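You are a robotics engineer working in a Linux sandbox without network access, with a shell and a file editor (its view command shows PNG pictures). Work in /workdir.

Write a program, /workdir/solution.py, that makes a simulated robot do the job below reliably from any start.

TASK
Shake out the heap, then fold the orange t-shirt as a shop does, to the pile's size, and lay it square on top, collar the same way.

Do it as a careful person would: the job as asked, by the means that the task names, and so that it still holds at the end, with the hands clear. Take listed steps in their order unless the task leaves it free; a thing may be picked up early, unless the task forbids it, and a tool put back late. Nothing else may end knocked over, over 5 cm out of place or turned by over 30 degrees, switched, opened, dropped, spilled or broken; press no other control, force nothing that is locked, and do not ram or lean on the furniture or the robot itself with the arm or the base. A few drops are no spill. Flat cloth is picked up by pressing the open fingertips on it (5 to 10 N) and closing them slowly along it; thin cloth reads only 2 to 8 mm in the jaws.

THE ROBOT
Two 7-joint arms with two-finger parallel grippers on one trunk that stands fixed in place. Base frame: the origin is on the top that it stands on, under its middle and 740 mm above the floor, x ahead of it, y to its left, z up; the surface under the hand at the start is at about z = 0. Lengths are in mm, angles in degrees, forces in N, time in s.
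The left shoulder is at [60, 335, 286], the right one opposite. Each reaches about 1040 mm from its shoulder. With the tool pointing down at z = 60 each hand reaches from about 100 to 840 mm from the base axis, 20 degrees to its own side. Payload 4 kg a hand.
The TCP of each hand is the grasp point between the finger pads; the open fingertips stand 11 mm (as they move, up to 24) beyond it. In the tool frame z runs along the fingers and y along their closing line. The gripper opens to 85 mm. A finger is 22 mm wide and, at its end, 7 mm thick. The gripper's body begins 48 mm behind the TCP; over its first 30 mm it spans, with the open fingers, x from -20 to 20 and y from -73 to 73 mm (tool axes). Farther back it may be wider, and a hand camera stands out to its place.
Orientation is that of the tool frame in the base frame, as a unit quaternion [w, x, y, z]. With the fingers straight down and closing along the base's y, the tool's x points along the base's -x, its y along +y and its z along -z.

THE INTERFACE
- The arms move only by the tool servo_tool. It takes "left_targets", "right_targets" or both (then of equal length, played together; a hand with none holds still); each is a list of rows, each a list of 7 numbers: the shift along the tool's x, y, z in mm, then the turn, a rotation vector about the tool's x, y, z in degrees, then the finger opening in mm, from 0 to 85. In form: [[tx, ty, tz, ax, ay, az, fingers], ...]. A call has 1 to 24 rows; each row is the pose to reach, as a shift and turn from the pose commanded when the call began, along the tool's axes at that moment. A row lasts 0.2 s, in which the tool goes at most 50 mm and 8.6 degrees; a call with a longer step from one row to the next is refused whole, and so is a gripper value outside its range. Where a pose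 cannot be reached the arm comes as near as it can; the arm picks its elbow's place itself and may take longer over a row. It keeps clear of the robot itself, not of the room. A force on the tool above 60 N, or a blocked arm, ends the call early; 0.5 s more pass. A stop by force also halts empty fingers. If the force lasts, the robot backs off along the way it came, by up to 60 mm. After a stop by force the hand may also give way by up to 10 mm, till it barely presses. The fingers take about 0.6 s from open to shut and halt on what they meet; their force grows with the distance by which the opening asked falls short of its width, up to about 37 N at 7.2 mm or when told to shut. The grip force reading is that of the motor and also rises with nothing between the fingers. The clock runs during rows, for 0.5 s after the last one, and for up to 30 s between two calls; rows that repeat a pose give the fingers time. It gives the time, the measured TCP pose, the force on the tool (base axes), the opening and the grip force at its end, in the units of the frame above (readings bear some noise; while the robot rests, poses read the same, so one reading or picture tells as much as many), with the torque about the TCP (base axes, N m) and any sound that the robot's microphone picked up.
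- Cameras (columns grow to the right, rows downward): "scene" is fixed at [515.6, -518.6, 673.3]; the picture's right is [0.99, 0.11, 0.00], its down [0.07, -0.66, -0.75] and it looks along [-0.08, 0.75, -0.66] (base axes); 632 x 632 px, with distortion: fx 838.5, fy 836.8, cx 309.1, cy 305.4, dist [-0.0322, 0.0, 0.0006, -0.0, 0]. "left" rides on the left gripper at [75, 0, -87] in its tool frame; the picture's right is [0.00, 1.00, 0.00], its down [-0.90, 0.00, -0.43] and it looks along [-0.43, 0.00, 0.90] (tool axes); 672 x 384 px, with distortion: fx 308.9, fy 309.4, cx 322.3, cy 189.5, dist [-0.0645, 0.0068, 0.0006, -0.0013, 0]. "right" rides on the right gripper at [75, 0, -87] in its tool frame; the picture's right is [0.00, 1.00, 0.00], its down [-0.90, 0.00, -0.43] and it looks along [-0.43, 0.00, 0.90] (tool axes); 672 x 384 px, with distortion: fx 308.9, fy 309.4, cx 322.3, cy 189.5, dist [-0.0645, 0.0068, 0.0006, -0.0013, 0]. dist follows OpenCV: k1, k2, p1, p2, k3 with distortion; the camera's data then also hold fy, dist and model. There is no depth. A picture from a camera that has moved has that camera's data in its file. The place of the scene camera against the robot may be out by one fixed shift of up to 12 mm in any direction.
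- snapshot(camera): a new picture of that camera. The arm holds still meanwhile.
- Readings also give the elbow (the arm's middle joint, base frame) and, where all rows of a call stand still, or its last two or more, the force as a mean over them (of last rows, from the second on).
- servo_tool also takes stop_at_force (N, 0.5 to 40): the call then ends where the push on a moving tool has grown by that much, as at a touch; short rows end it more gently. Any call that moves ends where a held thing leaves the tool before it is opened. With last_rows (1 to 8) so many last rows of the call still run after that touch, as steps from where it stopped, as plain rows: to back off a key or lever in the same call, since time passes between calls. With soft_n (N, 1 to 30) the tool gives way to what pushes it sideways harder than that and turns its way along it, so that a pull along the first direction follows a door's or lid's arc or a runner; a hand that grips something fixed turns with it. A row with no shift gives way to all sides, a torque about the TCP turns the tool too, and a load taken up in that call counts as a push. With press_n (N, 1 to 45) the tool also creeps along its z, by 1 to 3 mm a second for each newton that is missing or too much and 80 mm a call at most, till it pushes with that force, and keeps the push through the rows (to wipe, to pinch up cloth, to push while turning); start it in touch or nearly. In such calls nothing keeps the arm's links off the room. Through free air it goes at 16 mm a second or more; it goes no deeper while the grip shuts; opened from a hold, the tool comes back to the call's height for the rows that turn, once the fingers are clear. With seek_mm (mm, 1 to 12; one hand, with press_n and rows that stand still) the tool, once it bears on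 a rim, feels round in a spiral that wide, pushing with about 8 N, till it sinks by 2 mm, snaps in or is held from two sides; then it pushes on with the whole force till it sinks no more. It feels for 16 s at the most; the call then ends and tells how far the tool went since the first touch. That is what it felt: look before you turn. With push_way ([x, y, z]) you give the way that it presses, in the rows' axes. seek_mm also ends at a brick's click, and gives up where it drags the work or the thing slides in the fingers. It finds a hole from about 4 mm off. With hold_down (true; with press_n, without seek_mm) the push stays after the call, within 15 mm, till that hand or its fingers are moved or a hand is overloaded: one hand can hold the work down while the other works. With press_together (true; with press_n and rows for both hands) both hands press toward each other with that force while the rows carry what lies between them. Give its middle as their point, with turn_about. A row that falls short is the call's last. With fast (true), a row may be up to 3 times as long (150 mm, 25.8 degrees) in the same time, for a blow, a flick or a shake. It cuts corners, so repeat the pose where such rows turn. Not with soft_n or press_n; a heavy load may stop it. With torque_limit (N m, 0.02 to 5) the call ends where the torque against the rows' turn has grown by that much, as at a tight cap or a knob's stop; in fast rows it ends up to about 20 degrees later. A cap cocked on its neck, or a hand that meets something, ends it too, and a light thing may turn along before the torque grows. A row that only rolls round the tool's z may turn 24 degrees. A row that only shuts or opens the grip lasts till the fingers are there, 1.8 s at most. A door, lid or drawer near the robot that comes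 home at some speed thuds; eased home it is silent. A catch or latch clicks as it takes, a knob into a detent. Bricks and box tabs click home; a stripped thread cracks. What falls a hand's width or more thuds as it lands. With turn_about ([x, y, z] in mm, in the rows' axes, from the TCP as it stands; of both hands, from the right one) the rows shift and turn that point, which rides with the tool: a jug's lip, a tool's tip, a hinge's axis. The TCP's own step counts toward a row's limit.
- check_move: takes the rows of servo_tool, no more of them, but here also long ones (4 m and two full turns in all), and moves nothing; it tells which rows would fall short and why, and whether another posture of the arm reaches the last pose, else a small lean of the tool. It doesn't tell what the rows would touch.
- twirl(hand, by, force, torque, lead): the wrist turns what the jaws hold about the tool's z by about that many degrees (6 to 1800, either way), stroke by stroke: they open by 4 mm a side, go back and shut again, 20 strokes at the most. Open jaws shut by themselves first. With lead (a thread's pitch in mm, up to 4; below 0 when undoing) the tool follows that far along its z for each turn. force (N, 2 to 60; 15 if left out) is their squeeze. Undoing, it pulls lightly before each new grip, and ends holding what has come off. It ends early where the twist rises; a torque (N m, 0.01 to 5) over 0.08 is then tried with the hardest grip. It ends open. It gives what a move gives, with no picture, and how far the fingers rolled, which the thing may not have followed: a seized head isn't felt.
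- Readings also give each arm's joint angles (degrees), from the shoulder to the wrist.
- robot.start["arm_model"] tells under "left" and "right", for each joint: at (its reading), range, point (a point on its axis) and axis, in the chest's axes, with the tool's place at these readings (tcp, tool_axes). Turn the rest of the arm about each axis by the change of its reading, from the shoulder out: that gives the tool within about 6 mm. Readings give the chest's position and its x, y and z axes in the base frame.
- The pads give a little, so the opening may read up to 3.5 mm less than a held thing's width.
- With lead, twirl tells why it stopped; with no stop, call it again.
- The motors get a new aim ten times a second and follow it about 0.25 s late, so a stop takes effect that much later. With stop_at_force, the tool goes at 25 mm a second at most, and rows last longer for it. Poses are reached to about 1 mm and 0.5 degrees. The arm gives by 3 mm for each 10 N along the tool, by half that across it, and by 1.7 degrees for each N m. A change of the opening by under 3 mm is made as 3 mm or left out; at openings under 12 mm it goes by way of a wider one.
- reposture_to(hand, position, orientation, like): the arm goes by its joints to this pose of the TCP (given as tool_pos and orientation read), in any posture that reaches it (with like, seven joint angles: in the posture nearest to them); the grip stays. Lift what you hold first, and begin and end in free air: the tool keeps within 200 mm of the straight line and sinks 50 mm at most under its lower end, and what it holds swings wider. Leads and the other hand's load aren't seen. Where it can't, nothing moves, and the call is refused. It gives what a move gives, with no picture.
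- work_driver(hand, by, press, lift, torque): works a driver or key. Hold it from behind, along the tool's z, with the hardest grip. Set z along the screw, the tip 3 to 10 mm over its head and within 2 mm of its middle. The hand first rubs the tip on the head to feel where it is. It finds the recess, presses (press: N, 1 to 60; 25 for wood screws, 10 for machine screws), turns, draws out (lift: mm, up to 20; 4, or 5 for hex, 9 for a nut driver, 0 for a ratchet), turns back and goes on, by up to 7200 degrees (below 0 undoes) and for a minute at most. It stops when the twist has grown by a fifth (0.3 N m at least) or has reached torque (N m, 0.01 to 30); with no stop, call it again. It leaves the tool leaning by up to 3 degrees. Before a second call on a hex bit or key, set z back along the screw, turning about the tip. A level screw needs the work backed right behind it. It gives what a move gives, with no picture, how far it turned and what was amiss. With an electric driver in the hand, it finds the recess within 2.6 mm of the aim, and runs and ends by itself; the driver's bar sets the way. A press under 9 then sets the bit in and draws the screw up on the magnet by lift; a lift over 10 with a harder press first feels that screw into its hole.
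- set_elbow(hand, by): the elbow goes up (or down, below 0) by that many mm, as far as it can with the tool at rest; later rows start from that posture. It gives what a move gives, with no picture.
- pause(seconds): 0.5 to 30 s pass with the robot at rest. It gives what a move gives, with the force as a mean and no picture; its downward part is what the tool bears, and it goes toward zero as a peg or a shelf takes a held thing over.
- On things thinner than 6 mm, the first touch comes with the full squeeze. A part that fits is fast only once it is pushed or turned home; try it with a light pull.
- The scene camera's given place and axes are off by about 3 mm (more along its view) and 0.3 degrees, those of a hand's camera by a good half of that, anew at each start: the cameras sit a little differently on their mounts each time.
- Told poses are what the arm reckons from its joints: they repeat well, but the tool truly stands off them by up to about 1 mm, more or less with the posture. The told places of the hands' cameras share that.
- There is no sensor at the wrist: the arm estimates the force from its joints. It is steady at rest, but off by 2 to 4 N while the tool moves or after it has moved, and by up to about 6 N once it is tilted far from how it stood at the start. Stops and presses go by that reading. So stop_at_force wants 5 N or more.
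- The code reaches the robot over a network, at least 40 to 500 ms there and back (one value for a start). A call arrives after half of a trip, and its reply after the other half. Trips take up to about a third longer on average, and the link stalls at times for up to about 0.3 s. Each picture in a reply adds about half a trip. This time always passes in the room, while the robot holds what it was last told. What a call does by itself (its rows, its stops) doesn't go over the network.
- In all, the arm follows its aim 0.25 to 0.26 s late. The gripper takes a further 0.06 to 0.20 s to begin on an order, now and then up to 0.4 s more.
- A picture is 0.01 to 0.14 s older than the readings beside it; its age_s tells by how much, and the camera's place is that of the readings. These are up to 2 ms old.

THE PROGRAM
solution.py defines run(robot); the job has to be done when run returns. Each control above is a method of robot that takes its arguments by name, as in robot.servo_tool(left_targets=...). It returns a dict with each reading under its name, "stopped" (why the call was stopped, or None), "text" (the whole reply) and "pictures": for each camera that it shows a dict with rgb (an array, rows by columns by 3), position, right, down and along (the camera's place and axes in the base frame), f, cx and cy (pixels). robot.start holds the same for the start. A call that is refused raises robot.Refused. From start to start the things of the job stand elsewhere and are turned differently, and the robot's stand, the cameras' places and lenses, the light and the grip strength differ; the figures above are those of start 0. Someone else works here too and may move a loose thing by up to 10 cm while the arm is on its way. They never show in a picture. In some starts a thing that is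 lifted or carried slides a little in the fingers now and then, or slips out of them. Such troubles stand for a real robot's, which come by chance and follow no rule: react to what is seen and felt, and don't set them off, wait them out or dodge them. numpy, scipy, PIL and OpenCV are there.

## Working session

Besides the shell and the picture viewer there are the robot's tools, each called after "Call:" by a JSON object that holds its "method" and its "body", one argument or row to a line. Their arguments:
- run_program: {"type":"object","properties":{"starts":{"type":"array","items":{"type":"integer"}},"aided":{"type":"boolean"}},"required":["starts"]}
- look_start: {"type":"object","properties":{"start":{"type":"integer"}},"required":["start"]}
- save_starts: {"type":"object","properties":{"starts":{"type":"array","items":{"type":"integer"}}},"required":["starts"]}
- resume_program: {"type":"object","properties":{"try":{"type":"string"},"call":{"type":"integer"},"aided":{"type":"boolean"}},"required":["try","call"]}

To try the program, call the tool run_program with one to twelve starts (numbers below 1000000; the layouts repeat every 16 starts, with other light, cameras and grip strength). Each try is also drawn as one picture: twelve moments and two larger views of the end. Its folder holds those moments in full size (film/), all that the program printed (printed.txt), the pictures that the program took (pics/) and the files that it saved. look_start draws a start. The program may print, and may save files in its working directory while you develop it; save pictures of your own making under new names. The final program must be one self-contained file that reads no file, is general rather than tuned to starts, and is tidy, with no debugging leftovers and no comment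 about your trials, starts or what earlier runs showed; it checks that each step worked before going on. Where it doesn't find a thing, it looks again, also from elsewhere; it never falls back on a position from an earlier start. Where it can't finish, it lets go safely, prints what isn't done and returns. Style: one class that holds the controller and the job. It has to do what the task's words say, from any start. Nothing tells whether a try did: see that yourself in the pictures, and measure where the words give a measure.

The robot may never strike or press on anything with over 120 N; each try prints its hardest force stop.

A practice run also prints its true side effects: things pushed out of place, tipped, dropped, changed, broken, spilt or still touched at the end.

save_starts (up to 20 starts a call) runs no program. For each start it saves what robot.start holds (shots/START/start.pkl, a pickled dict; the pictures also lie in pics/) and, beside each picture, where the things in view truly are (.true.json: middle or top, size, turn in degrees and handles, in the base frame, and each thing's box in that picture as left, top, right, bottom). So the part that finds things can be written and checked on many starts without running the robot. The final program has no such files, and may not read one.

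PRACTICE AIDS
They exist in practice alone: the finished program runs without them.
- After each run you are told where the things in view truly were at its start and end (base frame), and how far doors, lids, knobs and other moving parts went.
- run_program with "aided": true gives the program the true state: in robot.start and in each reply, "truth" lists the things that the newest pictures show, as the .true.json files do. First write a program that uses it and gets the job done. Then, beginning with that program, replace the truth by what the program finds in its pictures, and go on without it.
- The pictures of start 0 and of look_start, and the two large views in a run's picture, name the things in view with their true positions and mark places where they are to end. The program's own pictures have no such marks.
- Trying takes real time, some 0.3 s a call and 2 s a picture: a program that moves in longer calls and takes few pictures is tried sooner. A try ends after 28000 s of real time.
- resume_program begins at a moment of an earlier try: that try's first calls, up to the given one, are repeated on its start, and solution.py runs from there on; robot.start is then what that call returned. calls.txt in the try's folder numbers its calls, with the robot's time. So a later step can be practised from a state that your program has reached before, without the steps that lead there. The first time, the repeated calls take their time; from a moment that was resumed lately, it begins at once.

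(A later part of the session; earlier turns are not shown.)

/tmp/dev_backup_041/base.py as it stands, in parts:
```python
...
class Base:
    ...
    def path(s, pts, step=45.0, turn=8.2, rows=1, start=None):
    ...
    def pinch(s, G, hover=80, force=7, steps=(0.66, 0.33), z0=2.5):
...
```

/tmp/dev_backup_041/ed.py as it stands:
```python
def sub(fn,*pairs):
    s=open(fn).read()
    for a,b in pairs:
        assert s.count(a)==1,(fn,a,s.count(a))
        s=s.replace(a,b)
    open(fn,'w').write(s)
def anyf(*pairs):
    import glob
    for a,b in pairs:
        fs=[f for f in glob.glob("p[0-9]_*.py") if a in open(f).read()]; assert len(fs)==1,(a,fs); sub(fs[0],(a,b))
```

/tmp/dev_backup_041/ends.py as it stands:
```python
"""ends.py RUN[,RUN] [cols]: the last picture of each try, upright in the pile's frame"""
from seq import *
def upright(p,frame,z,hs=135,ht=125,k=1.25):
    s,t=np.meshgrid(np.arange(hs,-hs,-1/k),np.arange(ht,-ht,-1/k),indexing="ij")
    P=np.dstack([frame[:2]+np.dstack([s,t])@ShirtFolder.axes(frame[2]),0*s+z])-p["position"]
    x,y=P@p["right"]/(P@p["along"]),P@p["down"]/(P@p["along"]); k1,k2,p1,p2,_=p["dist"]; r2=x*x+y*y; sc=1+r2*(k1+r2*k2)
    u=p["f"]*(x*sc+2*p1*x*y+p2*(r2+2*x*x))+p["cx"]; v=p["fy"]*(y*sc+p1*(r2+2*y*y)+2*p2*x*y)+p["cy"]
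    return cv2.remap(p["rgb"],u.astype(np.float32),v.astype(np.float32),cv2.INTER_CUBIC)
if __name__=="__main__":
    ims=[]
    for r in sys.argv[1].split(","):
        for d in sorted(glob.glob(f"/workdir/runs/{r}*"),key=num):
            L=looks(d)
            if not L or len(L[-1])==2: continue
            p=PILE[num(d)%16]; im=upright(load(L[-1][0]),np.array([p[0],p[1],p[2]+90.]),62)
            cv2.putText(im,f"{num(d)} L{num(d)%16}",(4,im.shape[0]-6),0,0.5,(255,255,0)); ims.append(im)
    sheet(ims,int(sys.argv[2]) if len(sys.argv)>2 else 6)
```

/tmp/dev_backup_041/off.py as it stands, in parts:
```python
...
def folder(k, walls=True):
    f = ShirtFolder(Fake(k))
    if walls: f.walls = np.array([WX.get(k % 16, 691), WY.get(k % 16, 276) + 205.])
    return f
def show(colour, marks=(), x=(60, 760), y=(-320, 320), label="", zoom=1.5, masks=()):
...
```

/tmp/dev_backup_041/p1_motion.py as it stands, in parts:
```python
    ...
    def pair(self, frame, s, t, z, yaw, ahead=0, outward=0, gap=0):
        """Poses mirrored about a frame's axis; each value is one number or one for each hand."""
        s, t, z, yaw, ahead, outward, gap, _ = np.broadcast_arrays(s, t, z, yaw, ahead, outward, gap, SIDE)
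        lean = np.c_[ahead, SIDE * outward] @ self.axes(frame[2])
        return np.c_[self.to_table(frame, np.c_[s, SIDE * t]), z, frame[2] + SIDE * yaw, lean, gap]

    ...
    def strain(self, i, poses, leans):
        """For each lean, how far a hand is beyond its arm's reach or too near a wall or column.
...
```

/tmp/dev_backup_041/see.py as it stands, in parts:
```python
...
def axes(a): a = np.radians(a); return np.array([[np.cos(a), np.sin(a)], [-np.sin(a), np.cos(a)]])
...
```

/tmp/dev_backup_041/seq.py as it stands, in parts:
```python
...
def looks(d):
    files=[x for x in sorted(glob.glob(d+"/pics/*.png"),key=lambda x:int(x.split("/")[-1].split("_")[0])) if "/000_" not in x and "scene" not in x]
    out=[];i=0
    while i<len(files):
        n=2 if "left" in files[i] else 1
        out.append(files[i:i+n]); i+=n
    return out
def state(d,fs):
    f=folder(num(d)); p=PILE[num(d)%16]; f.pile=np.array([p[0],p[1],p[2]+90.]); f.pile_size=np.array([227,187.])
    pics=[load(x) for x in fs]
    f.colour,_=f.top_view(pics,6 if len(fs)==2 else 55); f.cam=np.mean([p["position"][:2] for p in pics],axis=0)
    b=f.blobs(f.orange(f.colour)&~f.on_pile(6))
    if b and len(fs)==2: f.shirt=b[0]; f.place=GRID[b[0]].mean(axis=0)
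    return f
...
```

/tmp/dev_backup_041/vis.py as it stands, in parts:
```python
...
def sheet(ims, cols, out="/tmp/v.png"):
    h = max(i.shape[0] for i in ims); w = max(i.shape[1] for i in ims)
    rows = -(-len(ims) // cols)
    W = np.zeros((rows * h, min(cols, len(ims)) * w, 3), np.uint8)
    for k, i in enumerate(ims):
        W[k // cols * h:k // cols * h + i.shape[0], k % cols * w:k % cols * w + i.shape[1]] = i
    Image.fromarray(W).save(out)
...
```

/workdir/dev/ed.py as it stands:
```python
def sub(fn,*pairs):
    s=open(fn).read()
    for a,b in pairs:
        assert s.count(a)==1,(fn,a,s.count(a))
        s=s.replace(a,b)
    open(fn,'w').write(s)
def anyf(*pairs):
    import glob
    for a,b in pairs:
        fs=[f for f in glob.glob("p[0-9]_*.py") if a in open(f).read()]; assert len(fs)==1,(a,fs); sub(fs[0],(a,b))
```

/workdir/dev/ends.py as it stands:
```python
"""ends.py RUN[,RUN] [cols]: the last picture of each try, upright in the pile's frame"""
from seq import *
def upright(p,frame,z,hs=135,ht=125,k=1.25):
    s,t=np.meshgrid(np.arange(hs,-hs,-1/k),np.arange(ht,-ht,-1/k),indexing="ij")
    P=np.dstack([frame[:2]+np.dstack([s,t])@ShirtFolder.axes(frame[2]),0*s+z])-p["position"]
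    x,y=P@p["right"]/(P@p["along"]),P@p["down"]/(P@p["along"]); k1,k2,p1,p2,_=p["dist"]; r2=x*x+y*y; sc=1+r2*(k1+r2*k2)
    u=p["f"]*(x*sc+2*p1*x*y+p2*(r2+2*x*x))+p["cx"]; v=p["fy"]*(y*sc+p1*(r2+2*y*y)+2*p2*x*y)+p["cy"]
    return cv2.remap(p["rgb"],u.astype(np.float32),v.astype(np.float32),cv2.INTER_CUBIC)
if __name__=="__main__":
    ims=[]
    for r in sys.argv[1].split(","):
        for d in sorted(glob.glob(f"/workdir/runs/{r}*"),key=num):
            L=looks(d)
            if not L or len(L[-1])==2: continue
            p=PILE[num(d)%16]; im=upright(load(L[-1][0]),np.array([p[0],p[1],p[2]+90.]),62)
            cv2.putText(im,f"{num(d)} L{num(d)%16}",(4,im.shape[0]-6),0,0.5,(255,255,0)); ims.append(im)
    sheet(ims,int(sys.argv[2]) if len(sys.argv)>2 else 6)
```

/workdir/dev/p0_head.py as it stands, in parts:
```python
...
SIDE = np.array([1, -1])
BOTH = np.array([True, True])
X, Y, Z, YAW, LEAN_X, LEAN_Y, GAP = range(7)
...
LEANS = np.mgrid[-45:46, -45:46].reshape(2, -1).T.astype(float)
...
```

Call:
{"method": "run_program", "body": {
  "starts": [704,706,712,713,714,717,719,728,744,760,776,711],
  "aided": true
}}

```text
start 704: the program ran to its end; ended at 254 s after 110 calls; force stops 0; side effects: none; picture: runs/042_start704/film.png
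truly, at the start (base frame, mm): orange t-shirt middle [576.0, -36.0, 32.0], its own corners (two of the hem, then the upper outer ends) [[497.0, -29.0, 1.0], [570.0, -32.0, 1.0], [611.0, -141.0, 1.0], [532.0, 48.0, 1.0]], the middle of its top edge [656.0, -70.0, 5.0], 21% lying open; yellow plug middle [436.0, 276.0, 6.0], turned -179.0 degrees; yellow plug middle [394.0, 276.0, 6.0], turned -1.0 degrees; blue plug middle [361.0, 276.0, 6.0], turned -179.0 degrees; blue plug middle [319.0, 276.0, 6.0], turned -1.0 degrees; black plug middle [286.0, 276.0, 6.0], turned -179.0 degrees; yellow lead middle [415.0, 358.0, 3.0]; black plug middle [244.0, 276.0, 6.0], turned -1.0 degrees; blue lead middle [340.0, 358.0, 3.0]; red plug middle [211.0, 276.0, 6.0], turned -179.0 degrees; black lead middle [265.0, 358.0, 3.0]; red lead middle [190.0, 358.0, 3.0]; folded orange t-shirt middle [269.0, -360.0, 31.0], turned -57.0 degrees; folded orange t-shirt middle [274.0, -355.0, 10.0], turned -60.0 degrees
truly, at the end (base frame, mm): orange t-shirt middle [260.0, -363.0, 56.0], its own corners (two of the hem, then the upper outer ends) [[330.0, -290.0, 46.0], [355.0, -342.0, 53.0], [247.0, -359.0, 49.0], [291.0, -383.0, 58.0]], the middle of its top edge [364.0, -301.0, 43.0], 27% lying open

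start 706: the program ran to its end; ended at 274 s after 126 calls; force stops 0; side effects: none; picture: runs/042_start706/film.png
truly, at the start (base frame, mm): orange t-shirt middle [597.0, 95.0, 32.0], its own corners (two of the hem, then the upper outer ends) [[520.0, 117.0, 1.0], [592.0, 100.0, 1.0], [611.0, -15.0, 1.0], [570.0, 186.0, 1.0]], the middle of its top edge [669.0, 46.0, 5.0], 21% lying open; folded orange t-shirt middle [346.0, -325.0, 31.0], turned -81.0 degrees; folded orange t-shirt middle [357.0, -314.0, 10.0], turned -84.0 degrees; blue plug middle [411.0, 326.0, 6.0], turned -179.0 degrees; yellow plug middle [444.0, 326.0, 6.0], turned -1.0 degrees; blue plug middle [369.0, 326.0, 6.0], turned -1.0 degrees; yellow plug middle [486.0, 326.0, 6.0], turned -179.0 degrees; black plug middle [336.0, 326.0, 6.0], turned -179.0 degrees; black plug middle [294.0, 326.0, 6.0], turned -1.0 degrees; red plug middle [261.0, 326.0, 6.0], turned -179.0 degrees; blue lead middle [390.0, 408.0, 3.0]; yellow lead middle [465.0, 408.0, 3.0]; red plug middle [219.0, 326.0, 6.0], turned -1.0 degrees; black lead middle [315.0, 408.0, 3.0]
truly, at the end (base frame, mm): orange t-shirt middle [338.0, -322.0, 55.0], its own corners (two of the hem, then the upper outer ends) [[427.0, -294.0, 53.0], [426.0, -332.0, 48.0], [323.0, -299.0, 49.0], [374.0, -349.0, 60.0]], the middle of its top edge [460.0, -309.0, 42.0], 27% lying open; folded orange t-shirt middle [346.0, -325.0, 31.0], turned -81.0 degrees

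start 712: the program ran to its end; ended at 918 s after 381 calls; force stops 0; side effects: none; picture: runs/042_start712/film.png
truly, at the start (base frame, mm): orange t-shirt middle [470.0, 251.0, 32.0], its own corners (two of the hem, then the upper outer ends) [[393.0, 229.0, 1.0], [463.0, 253.0, 1.0], [540.0, 165.0, 1.0], [399.0, 314.0, 1.0]], the middle of its top edge [557.0, 247.0, 5.0], 20% lying open; folded orange t-shirt middle [310.0, -152.0, 31.0], turned -110.0 degrees; folded orange t-shirt middle [319.0, -149.0, 10.0], turned -113.0 degrees; yellow plug middle [336.0, 476.0, 6.0], turned -179.0 degrees; yellow plug middle [294.0, 476.0, 6.0], turned -1.0 degrees; yellow lead middle [315.0, 558.0, 3.0]
truly, at the end (base frame, mm): orange t-shirt middle [339.0, 210.0, 10.0], its own corners (two of the hem, then the upper outer ends) [[549.0, 234.0, 13.0], [528.0, 188.0, 8.0], [212.0, 232.0, 11.0], [236.0, 159.0, 15.0]], the middle of its top edge [138.0, 189.0, 2.0], 47% lying open
The shirt is not folded or stacked: its collar did not come over to the hem.

start 713: the program ran to its end; ended at 304 s after 122 calls; force stops 0; side effects: none; picture: runs/042_start713/film.png
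truly, at the start (base frame, mm): orange t-shirt middle [544.0, 249.0, 32.0], its own corners (two of the hem, then the upper outer ends) [[465.0, 255.0, 1.0], [538.0, 253.0, 1.0], [581.0, 144.0, 1.0], [499.0, 332.0, 1.0]], the middle of its top edge [624.0, 216.0, 5.0], 21% lying open; folded orange t-shirt middle [396.0, -211.0, 31.0], turned -121.0 degrees; folded orange t-shirt middle [404.0, -208.0, 10.0], turned -123.0 degrees; blue plug middle [361.0, 476.0, 6.0], turned -179.0 degrees; yellow plug middle [394.0, 476.0, 6.0], turned -1.0 degrees; blue plug middle [319.0, 476.0, 6.0], turned -1.0 degrees; black plug middle [286.0, 476.0, 6.0], turned -179.0 degrees; yellow plug middle [436.0, 476.0, 6.0], turned -179.0 degrees; black plug middle [244.0, 476.0, 6.0], turned -1.0 degrees; red plug middle [211.0, 476.0, 6.0], turned -179.0 degrees; red plug middle [169.0, 476.0, 6.0], turned -1.0 degrees; blue lead middle [340.0, 558.0, 3.0]; yellow lead middle [415.0, 558.0, 3.0]
truly, at the end (base frame, mm): orange t-shirt middle [388.0, -208.0, 56.0], its own corners (two of the hem, then the upper outer ends) [[475.0, -215.0, 47.0], [435.0, -284.0, 48.0], [414.0, -190.0, 53.0], [393.0, -243.0, 55.0]], the middle of its top edge [496.0, -262.0, 43.0], 28% lying open

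start 714: the program ran to its end; ended at 217 s after 94 calls; force stops 0; side effects: none; picture: runs/042_start714/film.png
truly, at the start (base frame, mm): orange t-shirt middle [466.0, 149.0, 32.0], its own corners (two of the hem, then the upper outer ends) [[389.0, 168.0, 1.0], [461.0, 154.0, 1.0], [485.0, 40.0, 1.0], [436.0, 239.0, 1.0]], the middle of its top edge [540.0, 103.0, 5.0], 21% lying open; yellow plug middle [386.0, 426.0, 6.0], turned -179.0 degrees; yellow plug middle [344.0, 426.0, 6.0], turned -1.0 degrees; yellow lead middle [365.0, 508.0, 3.0]; blue plug middle [311.0, 426.0, 6.0], turned -179.0 degrees; blue lead middle [290.0, 508.0, 3.0]; folded orange t-shirt middle [331.0, -203.0, 31.0], turned -73.0 degrees; folded orange t-shirt middle [341.0, -192.0, 10.0], turned -76.0 degrees; black plug middle [194.0, 426.0, 6.0], turned -1.0 degrees; red plug middle [161.0, 426.0, 6.0], turned -179.0 degrees; red lead middle [140.0, 508.0, 3.0]; red plug middle [119.0, 426.0, 6.0], turned -1.0 degrees
truly, at the end (base frame, mm): orange t-shirt middle [325.0, -199.0, 55.0], its own corners (two of the hem, then the upper outer ends) [[405.0, -163.0, 49.0], [406.0, -204.0, 56.0], [297.0, -190.0, 47.0], [365.0, -213.0, 56.0]], the middle of its top edge [438.0, -162.0, 42.0], 27% lying open; folded orange t-shirt middle [331.0, -203.0, 31.0], turned -73.0 degrees

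start 717: the program ran to its end; ended at 238 s after 93 calls; force stops 0; side effects: none; picture: runs/042_start717/film.png
truly, at the start (base frame, mm): orange t-shirt middle [574.0, 130.0, 32.0], its own corners (two of the hem, then the upper outer ends) [[494.0, 134.0, 1.0], [568.0, 134.0, 1.0], [613.0, 26.0, 1.0], [527.0, 213.0, 1.0]], the middle of its top edge [655.0, 99.0, 5.0], 21% lying open; yellow plug middle [444.0, 426.0, 6.0], turned -1.0 degrees; yellow plug middle [486.0, 426.0, 6.0], turned -179.0 degrees; blue plug middle [411.0, 426.0, 6.0], turned -179.0 degrees; blue plug middle [369.0, 426.0, 6.0], turned -1.0 degrees; black plug middle [336.0, 426.0, 6.0], turned -179.0 degrees; folded orange t-shirt middle [433.0, -255.0, 31.0], turned -55.0 degrees; black plug middle [294.0, 426.0, 6.0], turned -1.0 degrees; folded orange t-shirt middle [438.0, -249.0, 10.0], turned -57.0 degrees; yellow lead middle [465.0, 508.0, 3.0]; blue lead middle [390.0, 508.0, 3.0]; black lead middle [315.0, 508.0, 3.0]; red lead middle [240.0, 508.0, 3.0]
truly, at the end (base frame, mm): orange t-shirt middle [433.0, -257.0, 55.0], its own corners (two of the hem, then the upper outer ends) [[493.0, -192.0, 54.0], [532.0, -227.0, 55.0], [411.0, -257.0, 49.0], [481.0, -266.0, 58.0]], the middle of its top edge [527.0, -194.0, 42.0], 27% lying open; folded orange t-shirt middle [433.0, -255.0, 31.0], turned -55.0 degrees

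start 719: the program ran to its end; ended at 193 s after 84 calls; force stops 0; side effects: none; picture: runs/042_start719/film.png
truly, at the start (base frame, mm): orange t-shirt middle [545.0, 68.0, 32.0], its own corners (two of the hem, then the upper outer ends) [[473.0, 34.0, 1.0], [538.0, 68.0, 1.0], [628.0, -6.0, 1.0], [466.0, 119.0, 1.0]], the middle of its top edge [632.0, 78.0, 5.0], 21% lying open; yellow plug middle [436.0, 276.0, 6.0], turned -179.0 degrees; yellow plug middle [394.0, 276.0, 6.0], turned -1.0 degrees; blue plug middle [361.0, 276.0, 6.0], turned -179.0 degrees; blue plug middle [319.0, 276.0, 6.0], turned -1.0 degrees; black plug middle [286.0, 276.0, 6.0], turned -179.0 degrees; yellow lead middle [415.0, 358.0, 3.0]; black plug middle [244.0, 276.0, 6.0], turned -1.0 degrees; blue lead middle [340.0, 358.0, 3.0]; red plug middle [211.0, 276.0, 6.0], turned -179.0 degrees; black lead middle [265.0, 358.0, 3.0]; folded orange t-shirt middle [384.0, -376.0, 31.0], turned -118.0 degrees; folded orange t-shirt middle [393.0, -373.0, 10.0], turned -121.0 degrees; red lead middle [190.0, 358.0, 3.0]
truly, at the end (base frame, mm): orange t-shirt middle [379.0, -375.0, 56.0], its own corners (two of the hem, then the upper outer ends) [[472.0, -391.0, 47.0], [433.0, -445.0, 49.0], [396.0, -366.0, 47.0], [385.0, -416.0, 54.0]], the middle of its top edge [485.0, -421.0, 43.0], 28% lying open; folded orange t-shirt middle [384.0, -376.0, 31.0], turned -118.0 degrees

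start 728: the program ran to its end; ended at 255 s after 99 calls; force stops 0; side effects: none; picture: runs/042_start728/film.png
truly, at the start (base frame, mm): orange t-shirt middle [470.0, 251.0, 32.0], its own corners (two of the hem, then the upper outer ends) [[393.0, 229.0, 1.0], [463.0, 253.0, 1.0], [540.0, 165.0, 1.0], [399.0, 314.0, 1.0]], the middle of its top edge [557.0, 247.0, 5.0], 20% lying open; yellow plug middle [336.0, 476.0, 6.0], turned -179.0 degrees; yellow plug middle [294.0, 476.0, 6.0], turned -1.0 degrees; yellow lead middle [315.0, 558.0, 3.0]; blue plug middle [261.0, 476.0, 6.0], turned -179.0 degrees; blue lead middle [240.0, 558.0, 3.0]; blue plug middle [219.0, 476.0, 6.0], turned -1.0 degrees; folded orange t-shirt middle [310.0, -152.0, 31.0], turned -110.0 degrees; folded orange t-shirt middle [319.0, -149.0, 10.0], turned -113.0 degrees; black plug middle [186.0, 476.0, 6.0], turned -179.0 degrees; black lead middle [165.0, 558.0, 3.0]; black plug middle [144.0, 476.0, 6.0], turned -1.0 degrees; red plug middle [111.0, 476.0, 6.0], turned -179.0 degrees
truly, at the end (base frame, mm): orange t-shirt middle [304.0, -147.0, 57.0], its own corners (two of the hem, then the upper outer ends) [[386.0, -156.0, 47.0], [378.0, -208.0, 45.0], [289.0, -117.0, 50.0], [322.0, -189.0, 55.0]], the middle of its top edge [405.0, -197.0, 43.0], 26% lying open; folded orange t-shirt middle [310.0, -152.0, 31.0], turned -110.0 degrees; folded orange t-shirt middle [319.0, -149.0, 10.0], turned -113.0 degrees

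start 744: the program ran to its end; ended at 211 s after 98 calls; force stops 0; side effects: none; picture: runs/042_start744/film.png
truly, at the start (base frame, mm): orange t-shirt middle [470.0, 251.0, 32.0], its own corners (two of the hem, then the upper outer ends) [[393.0, 229.0, 1.0], [463.0, 253.0, 1.0], [540.0, 165.0, 1.0], [399.0, 314.0, 1.0]], the middle of its top edge [557.0, 247.0, 5.0], 20% lying open; folded orange t-shirt middle [310.0, -152.0, 31.0], turned -110.0 degrees; folded orange t-shirt middle [319.0, -149.0, 10.0], turned -113.0 degrees; yellow plug middle [336.0, 476.0, 6.0], turned -179.0 degrees; yellow plug middle [294.0, 476.0, 6.0], turned -1.0 degrees; yellow lead middle [315.0, 558.0, 3.0]; blue plug middle [261.0, 476.0, 6.0], turned -179.0 degrees; blue lead middle [240.0, 558.0, 3.0]; blue plug middle [219.0, 476.0, 6.0], turned -1.0 degrees
truly, at the end (base frame, mm): orange t-shirt middle [300.0, -146.0, 56.0], its own corners (two of the hem, then the upper outer ends) [[390.0, -155.0, 47.0], [357.0, -209.0, 51.0], [292.0, -120.0, 47.0], [325.0, -166.0, 60.0]], the middle of its top edge [414.0, -185.0, 43.0], 26% lying open; folded orange t-shirt middle [310.0, -152.0, 31.0], turned -110.0 degrees; folded orange t-shirt middle [319.0, -149.0, 10.0], turned -113.0 degrees

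start 760: the program ran to its end; ended at 213 s after 98 calls; force stops 0; side effects: none; picture: runs/042_start760/film.png
truly, at the start (base frame, mm): orange t-shirt middle [470.0, 251.0, 32.0], its own corners (two of the hem, then the upper outer ends) [[393.0, 229.0, 1.0], [463.0, 253.0, 1.0], [540.0, 165.0, 1.0], [399.0, 314.0, 1.0]], the middle of its top edge [557.0, 247.0, 5.0], 20% lying open; yellow plug middle [336.0, 476.0, 6.0], turned -179.0 degrees; yellow lead middle [315.0, 558.0, 3.0]; folded orange t-shirt middle [310.0, -152.0, 31.0], turned -110.0 degrees; folded orange t-shirt middle [319.0, -149.0, 10.0], turned -113.0 degrees
truly, at the end (base frame, mm): orange t-shirt middle [303.0, -148.0, 56.0], its own corners (two of the hem, then the upper outer ends) [[395.0, -160.0, 47.0], [386.0, -197.0, 50.0], [298.0, -118.0, 57.0], [314.0, -197.0, 55.0]], the middle of its top edge [408.0, -191.0, 43.0], 25% lying open; folded orange t-shirt middle [310.0, -152.0, 31.0], turned -110.0 degrees; folded orange t-shirt middle [319.0, -149.0, 10.0], turned -113.0 degrees

start 776: the program ran to its end; ended at 198 s after 90 calls; force stops 0; side effects: none; picture: runs/042_start776/film.png
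truly, at the start (base frame, mm): orange t-shirt middle [470.0, 251.0, 32.0], its own corners (two of the hem, then the upper outer ends) [[393.0, 229.0, 1.0], [463.0, 253.0, 1.0], [540.0, 165.0, 1.0], [399.0, 314.0, 1.0]], the middle of its top edge [557.0, 247.0, 5.0], 20% lying open; yellow plug middle [336.0, 476.0, 6.0], turned -179.0 degrees; yellow lead middle [315.0, 558.0, 3.0]; yellow plug middle [294.0, 476.0, 6.0], turned -1.0 degrees; blue plug middle [261.0, 476.0, 6.0], turned -179.0 degrees; folded orange t-shirt middle [310.0, -152.0, 31.0], turned -110.0 degrees; black plug middle [186.0, 476.0, 6.0], turned -179.0 degrees; folded orange t-shirt middle [319.0, -149.0, 10.0], turned -113.0 degrees; black lead middle [165.0, 558.0, 3.0]; black plug middle [144.0, 476.0, 6.0], turned -1.0 degrees; red plug middle [111.0, 476.0, 6.0], turned -179.0 degrees; red lead middle [90.0, 558.0, 3.0]
truly, at the end (base frame, mm): orange t-shirt middle [301.0, -146.0, 57.0], its own corners (two of the hem, then the upper outer ends) [[379.0, -160.0, 46.0], [381.0, -194.0, 50.0], [289.0, -113.0, 56.0], [299.0, -174.0, 64.0]], the middle of its top edge [412.0, -191.0, 43.0], 25% lying open; folded orange t-shirt middle [310.0, -152.0, 31.0], turned -110.0 degrees; folded orange t-shirt middle [319.0, -149.0, 10.0], turned -113.0 degrees

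start 711: the program ran to its end; ended at 298 s after 122 calls; force stops 0; side effects: none; picture: runs/042_start711/film.png
truly, at the start (base frame, mm): orange t-shirt middle [602.0, 296.0, 32.0], its own corners (two of the hem, then the upper outer ends) [[526.0, 273.0, 1.0], [594.0, 297.0, 1.0], [673.0, 211.0, 1.0], [530.0, 358.0, 1.0]], the middle of its top edge [689.0, 293.0, 5.0], 21% lying open; blue plug middle [411.0, 526.0, 6.0], turned -179.0 degrees; yellow plug middle [444.0, 526.0, 6.0], turned -1.0 degrees; blue plug middle [369.0, 526.0, 6.0], turned -1.0 degrees; black plug middle [336.0, 526.0, 6.0], turned -179.0 degrees; yellow plug middle [486.0, 526.0, 6.0], turned -179.0 degrees; black plug middle [294.0, 526.0, 6.0], turned -1.0 degrees; red plug middle [261.0, 526.0, 6.0], turned -179.0 degrees; blue lead middle [390.0, 608.0, 3.0]; yellow lead middle [465.0, 608.0, 3.0]; red plug middle [219.0, 526.0, 6.0], turned -1.0 degrees; black lead middle [315.0, 608.0, 3.0]; red lead middle [240.0, 608.0, 3.0]; folded orange t-shirt middle [319.0, -172.0, 31.0], turned -100.0 degrees; folded orange t-shirt middle [329.0, -175.0, 10.0], turned -102.0 degrees
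truly, at the end (base frame, mm): orange t-shirt middle [311.0, -172.0, 57.0], its own corners (two of the hem, then the upper outer ends) [[405.0, -186.0, 52.0], [379.0, -212.0, 47.0], [309.0, -150.0, 50.0], [328.0, -203.0, 56.0]], the middle of its top edge [423.0, -186.0, 45.0], 26% lying open; folded orange t-shirt middle [319.0, -172.0, 31.0], turned -100.0 degrees; folded orange t-shirt middle [329.0, -175.0, 10.0], turned -102.0 degrees
```

```bash
cd /workdir/dev; for d in ../runs/042*; do echo "== $d"; grep -h "^smooth\|Interrupted\|Starting over\|^final\|DONE\|Not square\|Traceback" $d/log.txt | cut -c1-150; grep "turn_collar/pinch n=1 " $d/log.txt | awk -F'|' '{split($2,a," "); split($3,b," "); print "   collar",a[1],a[3],b[1],b[3]}'; done; Z=0.85 python3 seq.py 042 712 8 "L[2:]"
```

```text
== ../runs/042_start704
smooth True 102.35372636262514 [434.7 436.3]
smooth True 101.58843159065628 [436.7 439. ]
final 4.1449314361087914 [ 3.1 -1. ] -5.247885721400763
DONE
   collar 212,59,38 w4.3 215,-53,37 w4.3
== ../runs/042_start706
smooth True 103.01223581757509 [420.8 436.4]
smooth True 102.96477567667779 [432.8 441. ]
final 9.91741512449751 [1.7 0.6] -6.561695188625748
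DONE
   collar 208,92,36 w4.1 202,-17,37 w4.9
== ../runs/042_start711
smooth False 104.403411197627 [419.3 436.4]
smooth True 104.03559510567297 [424.5 430.9]
final 6.141477951170387 [ 2.1 -2.9] -1.172788125235087
DONE
   collar 257,262,37 w4.6 255,145,38 w2.7
== ../runs/042_start712
smooth True 99.75231738969225 [419.4 423.5]
smooth True 95.15758249907304 [432.5 434. ]
Starting over: it did not fold to the pile's size
smooth False 94.95291064145347 [407.2 407.2]
Starting over: it did not come to lie open
smooth True 94.55543196143864 [414.5 414. ]
smooth True 97.62254356692621 [429.2 428.1]
Interrupted: left hand out of reach, approached as far as the arm can
Interrupted: stopped in row 5 (right hand): the arm was blocked (hand on the other arm); the commanded pose is now the measured one
Interrupted: left hand out of reach, approached as far as the arm can
Starting over: its collar did not come over to the hem
   collar 183,272,36 w3.1 176,158,38 w3.5
   collar 158,223,35 w3.1 177,143,37 w3.1
   collar 176,232,34 w3.1 185,138,36 w3.5
== ../runs/042_start713
smooth False 93.78123841305154 [431.8 437.4]
smooth True 99.82647385984427 [432.5 434.7]
final 13.68422930773086 [ 6.6 -1.5] 1.7641158241652306
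DONE
   collar 254,244,37 w3.9 252,142,37 w4.4
== ../runs/042_start714
smooth True 100.91509084167593 [424.7 428.8]
final 12.634383784204019 [4.2 4.2] -1.627466982361085
DONE
   collar 206,218,36 w4.1 199,95,38 w4.1
== ../runs/042_start717
smooth True 103.91991101223581 [432.8 431.8]
final 5.4236303805169825 [ 6.6 -0.9] -6.318972337096454
DONE
   collar 215,174,36 w4.7 216,44,37 w3.5
== ../runs/042_start719
smooth True 104.5546903967371 [431.  439.1]
final 8.723919037155014 [ 3.6 -4.7] -6.2756791591904175
DONE
   collar 216,60,38 w4.4 213,-59,37 w3.2
== ../runs/042_start728
smooth True 101.30367074527254 [427.3 429. ]
final 6.210420156292628 [ 5.4 -4.6] -4.644533141818215
DONE
   collar 168,274,38 w2.9 158,161,37 w2.9
== ../runs/042_start744
smooth True 102.80163144234335 [424.9 428.4]
final 5.767345458959397 [ 4.9 -1.3] -1.1694399649466618
DONE
   collar 171,270,38 w3.2 159,158,37 w2.0
== ../runs/042_start760
smooth True 102.04820170559881 [424.5 431.6]
final 2.9509365534437393 [ 3.7 -2.3] -2.534625471592733
DONE
   collar 183,271,37 w3.5 174,156,38 w3.8
== ../runs/042_start776
smooth True 101.36002966258806 [424.1 430.5]
final 4.020590326065999 [ 2.8 -3.5] -5.701745937836705
DONE
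   collar 184,279,37 w4.4 174,160,38 w4.0
```

View /tmp/v.png

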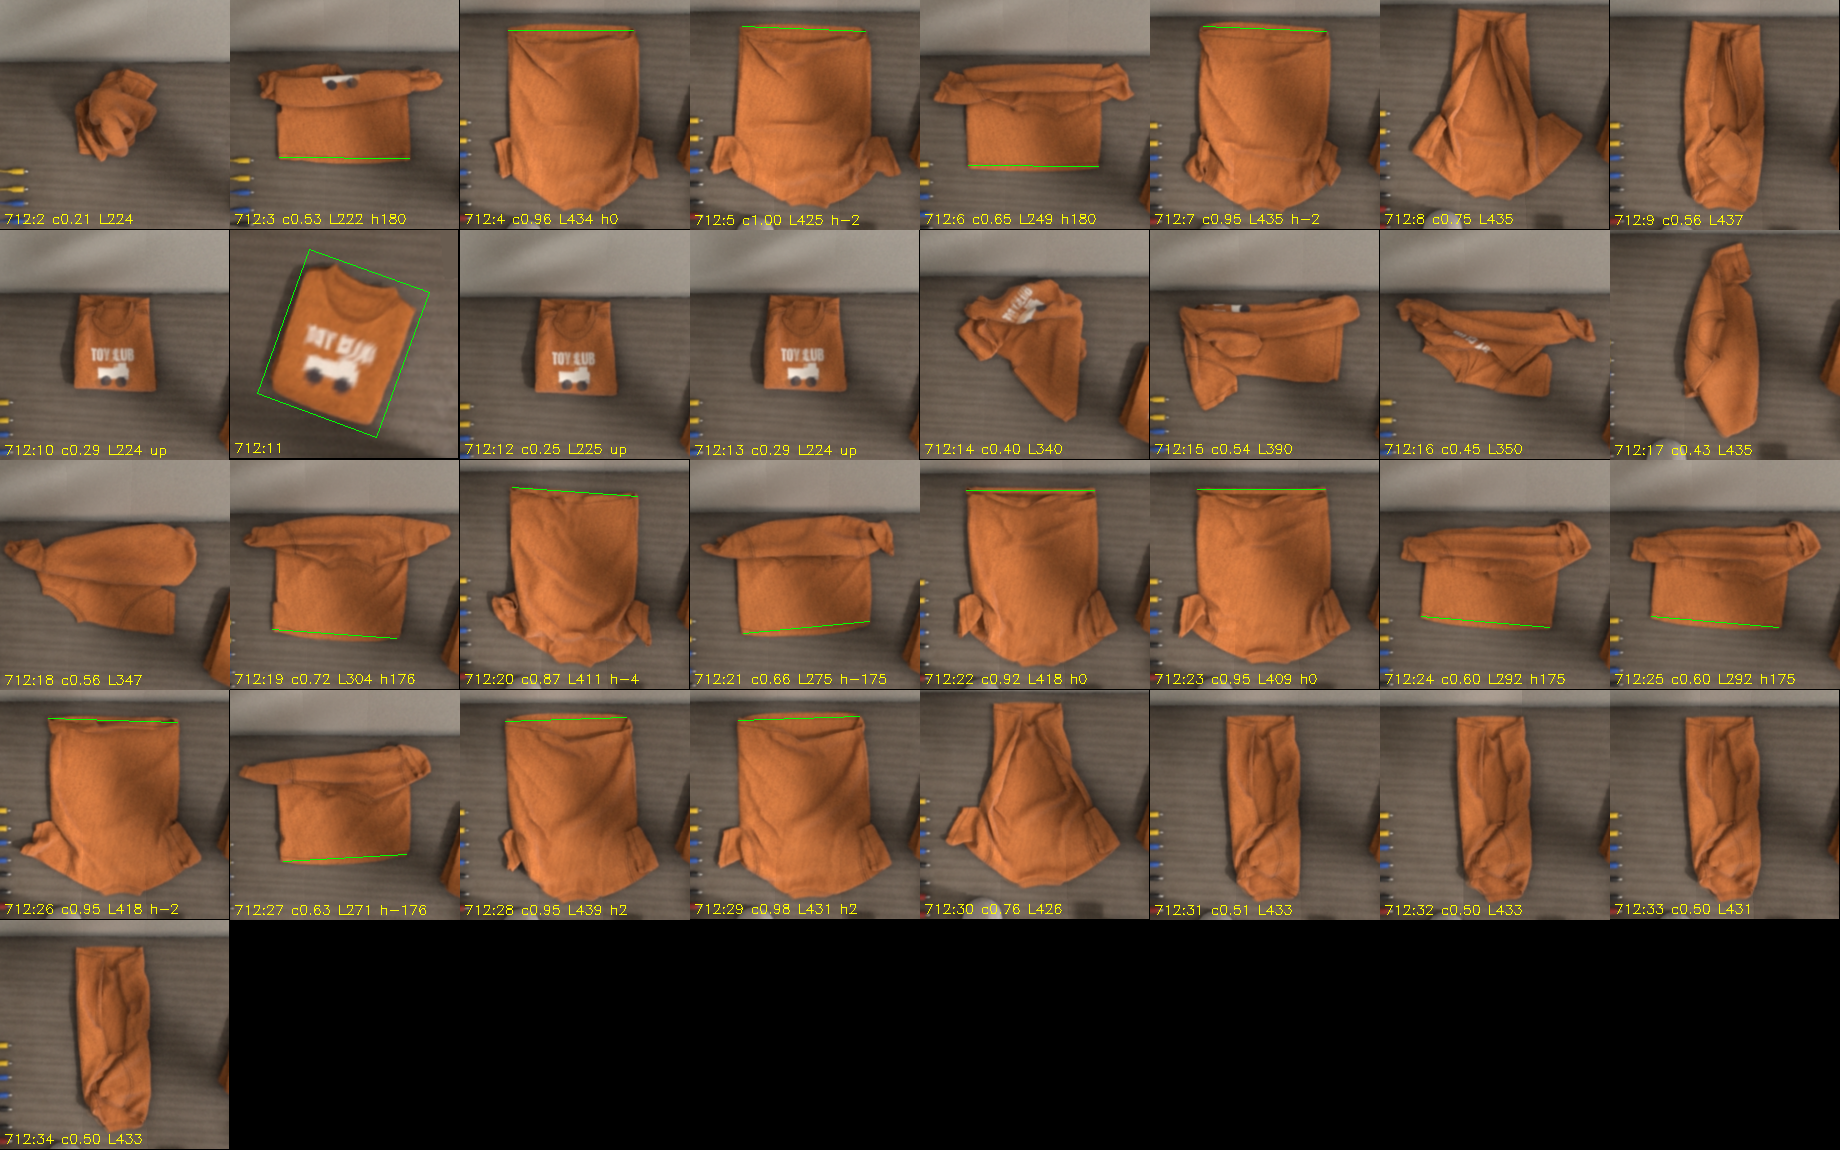

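```bash
cd /workdir/dev; grep -n "^packet\|^strip\|^survey" ../runs/042_start712/log.txt; grep "turn_collar\|Interr" ../runs/042_start712/log.txt | cut -c1-300; cat > /tmp/m.py <<'E'
import sys; sys.path.insert(0,"/workdir/dev")
from seq import *
d="/workdir/runs/042_start712"; L=looks(d); ims=[]
for k in (10,12,13):
    f=state(d,L[k]); m=f.place
    c=f.colour; red, green = c[..., 0] - c[..., 1], c[..., 1] - c[..., 2]
    mask = (red > 0.2) & (green > 0.17) & (red + green > 0.52) & (green < 3.5 * red)
    ims.append(show(f.colour,x=(m[0]-140,m[0]+140),y=(m[1]-140,m[1]+140),zoom=3.2,masks=[(mask,(0,0,255)),(f.shirt,(0,255,0))]))
f=state(d,L[31]); ims.append(show(f.colour,x=(60,340),y=(50,330),zoom=3.2))
sheet(ims,4)
E
python3 /tmp/m.py
```

```text
15:survey [592. 690.] [ 308.9 -149.7  -19.7] [227.1 185.5] 39.649513585655804 [552.  211.4   0. ]
128:strip [575.2 212.2  -0.9] 436.65807314041393 0 [[80.0, 81.0], [88.0, 90.0], [93.0, 93.0], [89.0, 91.0], [86.0, 84.0]]
148:packet [476.2 209.8  -0.9] [222.6 194.9] [-99.  -4.] None
427:strip [567.1 221.1   2.4] 432.7929815084236 0 [[80.0, 77.0], [83.0, 87.0], [83.0, 81.0], [79.0, 79.0], [74.0, 76.0]]
#102 [1818s t=252.4] servo attempt/turn_collar/pinch n=6 | 171,283,88 F-1,-2,0 w35.3 E248,465,638 J-34,34,-17,141,-13,42,166 | 164,146,90 F-2,-2,0 w35.3 E266,-157,609 J41,40,-35,110,6,24,62 
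#103 [1826s t=254.2] servo attempt/turn_collar/pinch n=5 | 170,283,26 F-1,-1,10 w35.7 E301,539,561 J-40,50,-25,141,1,27,152 | 165,147,28 F-4,-2,7 w35.7 E284,-120,573 J44,47,-31,111,8,14,62 
#104 [1849s t=256.9] servo attempt/turn_collar/pinch n=7 | 182,272,27 F-2,0,7 w3.1 E300,540,560 J-40,50,-27,141,0,25,152 | 176,158,29 F-3,-3,7 w3.5 E280,-118,575 J45,47,-30,111,9,12,62 
#105 [1860s t=257.8] servo attempt/turn_collar/pinch n=1 | 183,272,36 F-1,0,0 w3.1 E289,536,572 J-41,48,-28,141,-1,27,152 | 176,158,38 F-1,0,0 w3.5 E278,-123,580 J45,46,-30,111,9,14,62 
#106 [1926s t=263.8] servo fold_half/attempt/turn_collar n=22 | 535,271,52 F2,1,1 w2.4 E298,544,559 J-41,50,-40,120,-44,4,106 | 534,143,52 F-2,-2,-2 w3.5 E319,-146,562 J36,49,-9,97,-13,-1,17 
#107 [1949s t=266.7] servo attempt/turn_collar/let_go n=7 | 546,292,116 F-1,1,1 w26.2 E248,522,610 J-44,40,-40,119,-46,13,106 | 545,121,115 F-2,-2,-2 w25.5 E282,-165,603 J38,41,-6,101,-13,-1,17 
#348 [4840s t=849.6] servo attempt/turn_collar/pinch n=6 | 148,235,88 F0,3,0 w35.3 E-210,120,532 J-40,-54,-116,140,-18,43,73 | 166,132,90 F1,-3,0 w35.3 E273,-167,610 J39,40,-36,110,4,25,68 
#349 [4847s t=851.4] servo attempt/turn_collar/pinch n=5 | 148,235,26 F0,2,9 w35.7 E-206,67,480 J-47,-62,-129,140,-29,33,75 | 166,133,28 F-2,-3,6 w35.7 E293,-129,573 J42,47,-32,112,7,16,68 
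#350 [4863s t=854.0] servo attempt/turn_collar/pinch n=7 | 158,225,26 F0,2,8 w3.1 E-224,80,471 J-44,-63,-128,141,-30,29,73 | 176,144,30 F-2,-5,11 w4.5 E290,-128,575 J42,47,-31,112,8,13,68 
#351 [4873s t=855.5] servo attempt/turn_collar/pinch n=1 | 158,223,35 F2,2,1 w3.1 E-227,88,476 J-43,-62,-126,141,-28,32,72 | 177,143,37 F-3,-3,-1 w3.1 E288,-133,579 J42,46,-32,112,8,14,67 
#352 [4893s t=858.2] servo fold_half/attempt/turn_collar n=24 | 161,224,38 F-10,3,-2 w3.1 E-178,66,512 J-51,-57,-126,142,-27,30,78 | 185,144,41 F10,-3,1 w3.1 E305,-145,574 J38,47,-34,111,7,16,68  STOP left hand out of reach, approached as far as the arm can: row 3 (row 3: the arm would meet the robo
Interrupted: left hand out of reach, approached as far as the arm can
#358 [4922s t=869.9] servo attempt/turn_collar/pinch n=6 | 172,251,215 F0,2,-2 w39.2 E-163,265,637 J-18,-33,-69,137,0,61,84 | 143,72,198 F-1,-2,3 w39.2 E199,-247,674 J33,23,-43,110,0,45,70 STOP stopped in row 5 (right hand): the arm was blocked (hand on the other arm); the commanded pose is now the 
Interrupted: stopped in row 5 (right hand): the arm was blocked (hand on the other arm); the commanded pose is now the measured one
#364 [4935s t=880.3] servo attempt/turn_collar/pinch n=6 | 162,245,87 F-1,2,-2 w43.0 E-249,101,457 J-39,-65,-106,140,-29,48,92 | 172,126,88 F3,-2,3 w43.0 E285,-169,603 J37,42,-38,109,5,28,67 
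#365 [4944s t=882.2] servo attempt/turn_collar/pinch n=5 | 164,246,26 F-3,3,7 w43.0 E-239,63,416 J-44,-71,-119,140,-42,39,93 | 173,126,27 F3,-5,12 w44.1 E306,-136,567 J39,48,-34,111,8,19,67 
#366 [4964s t=885.1] servo attempt/turn_collar/pinch n=7 | 177,234,26 F-3,6,10 w3.1 E-251,71,403 J-42,-73,-117,140,-43,37,92 | 184,138,29 F-1,-8,14 w3.5 E304,-137,570 J40,48,-33,111,9,16,67 
#367 [4972s t=886.1] servo attempt/turn_collar/pinch n=1 | 176,232,34 F0,5,-3 w3.1 E-252,76,410 J-41,-72,-116,140,-41,38,92 | 185,138,36 F3,-3,6 w3.5 E302,-141,574 J39,47,-34,111,9,17,67 
#368 [4989s t=888.5] servo fold_half/attempt/turn_collar n=24 | 177,233,36 F-8,7,-5 w3.1 E-224,58,435 J-46,-68,-116,141,-41,37,96 | 191,138,39 F10,-7,6 w3.5 E316,-151,568 J36,48,-36,110,8,19,68  STOP left hand out of reach, approached as far as the arm can: row 2 (row 2: the arm would meet the robot
Interrupted: left hand out of reach, approached as far as the arm can
```

View /tmp/v.png

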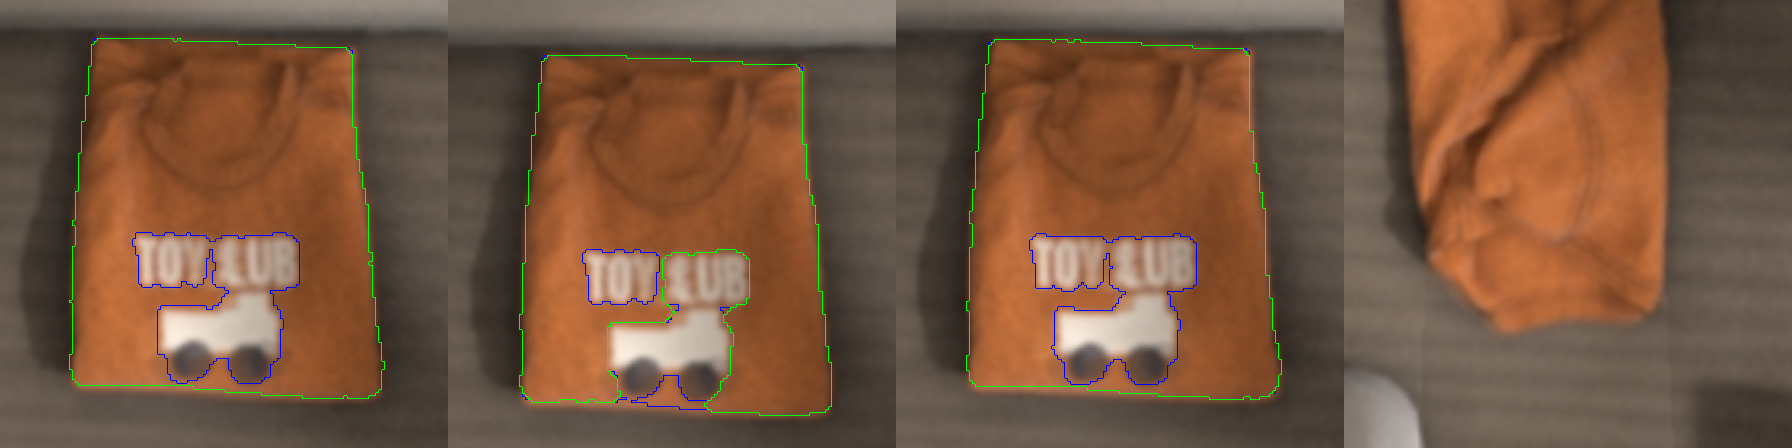

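```bash
cd /workdir/dev; cat > t_lean2.py <<'E'
from off import *
np.set_printoptions(precision=0,suppress=True,linewidth=220)
f=folder(8); f.walls=np.array([592,690.])
class Stop(Exception): pass
for x in range(125,200,10):
    row=[]
    for y in range(120,300,15):
        fr=np.array([x,y-60,0.])
        e=f.pair(fr,0,60,0,45,ahead=-16,outward=-16); out=f.axes(135*SIDE)[0].T
        G=[]
        f.move=lambda *g,**k: G.append(g)
        f.holding=lambda *a: BOTH
        f.pinch(e,-out,25,9)
        a,b=G[1][-1][0],G[2][-1][0]
        st=f.strain(0,G[1][-1],a[None,4:6])[0]
        row.append(f"{a[4]:3.0f},{a[5]:3.0f}>{b[4]:3.0f},{b[5]:3.0f}"+("!" if st>1 else " "))
    print(x," ".join(row))
E
python3 t_lean2.py; python3 - <<'E'
from ed import anyf
anyf(('''                cost = np.hypot(change[:, 0], uneven * change[:, 1]) + 50 * self.strain(i, poses, LEANS)
                pose[LEAN_X:GAP] = LEANS[np.argmin(cost)]
''','''                cost = np.hypot(across, uneven * along) + 20 * np.maximum(np.abs(across) - 40, 0)
                pose[LEAN_X:GAP] = LEANS[np.argmin(cost + 50 * self.strain(i, poses, LEANS))]
'''),
("change = (LEANS - pose[LEAN_X:GAP]) @ self.axes(pose[YAW]).T","across, along = self.axes(pose[YAW]) @ (LEANS - pose[LEAN_X:GAP]).T"),
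("A lean that lifts one finger above the other counts uneven times as much.","A lean that lifts one finger above the other counts uneven times as much; a very wide one, far more."),
('''        """The white and the dark parts of the print on a piece of cloth."""
        grey = ndimage.binary_erosion(cloth, iterations=2) & (colour[..., 0] - colour[..., 2] < 0.3)
''','''        """The white and the dark parts of the print on a piece of cloth, also where it touches the edge."""
        sealed = ndimage.binary_fill_holes(ndimage.binary_dilation(cloth, iterations=8))
        grey = ndimage.binary_erosion(sealed, iterations=10) & (colour[..., 0] - colour[..., 2] < 0.3)
'''))
E
echo; python3 t_lean2.py
```

```text
125   9,  7> 11,  5   12, 10> 14,  8   14, 13> 17, 11   19, 15> 20, 13   19, 18> 21, 16   24, 20> 25, 18   24, 23> 26, 21   27, 25> 29, 23   29, 28> 32, 25   40, 40> 33, 30   17, 45> 19, 36  -36,  7>-32, -8 
135   5,  6>  8,  4   12, 10> 14,  8   14, 13> 17, 11   17, 16> 20, 14   19, 18> 21, 16   22, 21> 24, 19   26, 23> 27, 21   27, 26> 31, 23   29, 28> 31, 26   37, 40> 32, 29  -32, -5>-30,-12  -33, -3>-30,-14 
145   7,  6> 10,  4    9,  9> 11,  7   14, 13> 17, 11   17, 16> 16, 13   20, 19> 21, 16   22, 21> 24, 19   25, 24> 29, 21   28, 26> 29, 24   29, 29> 33, 26   35, 39> 32, 29  -31,-11>-29,-16  -31,-12>-28,-19 
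155 -27,-25>-24,-26  -27,-23>-25,-26   12, 12> 15, 10   17, 16> 17, 13   20, 19> 20, 16   24, 21> 25, 19   25, 24> 27, 22   28, 27> 31, 24   30, 29> 32, 27   30, 36> 34, 29  -29,-16>-26,-22  -25,-29>-23,-31 
165 -25,-25>-23,-28  -25,-23>-23,-26  -26,-23>-24,-25  -26,-21>-24,-24   20, 19> 20, 16   23, 22> 24, 19  -27,-19>-25,-21   28, 27> 30, 25  -27,-19>-25,-21  -27,-19>-25,-22  -25,-28>-23,-28  -24,-27>-22,-29 
175 -23,-25>-21,-28  -24,-25>-22,-27  -24,-23>-22,-26  -25,-23>-22,-24  -25,-22>-23,-24  -25,-21>-23,-24  -25,-21>-23,-23  -25,-20>-23,-23  -25,-22>-23,-24  -25,-23>-22,-26  -23,-27>-21,-29  -23,-26>-20,-28 
185 -21,-24>-18,-25  -22,-25>-19,-25  -23,-25>-20,-26  -23,-24>-21,-26  -23,-23>-21,-25  -24,-23>-21,-25  -24,-22>-21,-25  -24,-23>-21,-25  -23,-25>-21,-26  -22,-26>-20,-28  -22,-25>-19,-28  -21,-24>-19,-27 
195 -18,-21>-15,-22  -19,-22>-17,-24  -21,-24>-18,-25  -21,-24>-19,-27  -22,-25>-19,-26  -22,-24>-20,-26  -22,-24>-20,-26  -22,-25>-19,-27  -21,-24>-19,-27  -21,-24>-19,-27  -20,-24>-18,-26  -20,-23>-17,-25 

125   9,  7> 11,  5   12, 10> 14,  8   13, 13> 15, 11   14, 16> 15, 13   13, 18> 15, 16   13, 21> 16, 19  -33,-11>-31,-15  -33, -9>-31,-12  -33, -6>-31,-10  -34, -3>-32,-10  -35,  2>-32, -9  -36,  7>-32, -8 
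135   5,  6>  8,  4   12, 10> 14,  8   13, 13> 12, 10   11, 15> 15, 13   13, 18> 15, 16  -31,-14>-29,-17  -32,-13>-29,-15  -32,-12>-30,-15  -32,-10>-30,-14  -32, -8>-30,-14  -32, -5>-30,-12  -33, -3>-30,-14 
145   7,  6> 10,  4    9,  9> 11,  7   10, 12> 13, 10   12, 15> 15, 13   14, 18> 16, 16  -30,-16>-28,-19  -30,-15>-28,-18  -30,-13>-28,-17  -30,-11>-28,-15  -31,-11>-29,-16  -31,-11>-29,-16  -31,-12>-28,-19 
155 -27,-25>-24,-26  -27,-23>-25,-26   12, 12> 15, 10  -28,-20>-26,-23  -28,-19>-26,-22  -28,-17>-26,-21  -29,-17>-26,-19  -29,-16>-27,-19  -29,-15>-27,-19  -29,-15>-27,-19  -29,-16>-26,-22  -25,-29>-23,-31 
165 -25,-25>-23,-28  -25,-23>-23,-26  -26,-23>-24,-25  -26,-21>-24,-24  -26,-19>-24,-22  -27,-20>-25,-22  -27,-19>-25,-21  -27,-19>-25,-21  -27,-19>-25,-21  -27,-19>-25,-22  -25,-28>-23,-28  -24,-27>-22,-29 
175 -23,-25>-21,-28  -24,-25>-22,-27  -24,-23>-22,-26  -25,-23>-22,-24  -25,-22>-23,-24  -25,-21>-23,-24  -25,-21>-23,-23  -25,-20>-23,-23  -25,-22>-23,-24  -25,-23>-22,-26  -23,-27>-21,-29  -23,-26>-20,-28 
185 -21,-24>-18,-25  -22,-25>-19,-25  -23,-25>-20,-26  -23,-24>-21,-26  -23,-23>-21,-25  -24,-23>-21,-25  -24,-22>-21,-25  -24,-23>-21,-25  -23,-25>-21,-26  -22,-26>-20,-28  -22,-25>-19,-28  -21,-24>-19,-27 
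195 -18,-21>-15,-22  -19,-22>-17,-24  -21,-24>-18,-25  -21,-24>-19,-27  -22,-25>-19,-26  -22,-24>-20,-26  -22,-24>-20,-26  -22,-25>-19,-27  -21,-24>-19,-27  -21,-24>-19,-27  -20,-24>-18,-26  -20,-23>-17,-25 
```

```bash
cd /workdir/dev; python3 ends.py 042
```

```text
(no output)
```

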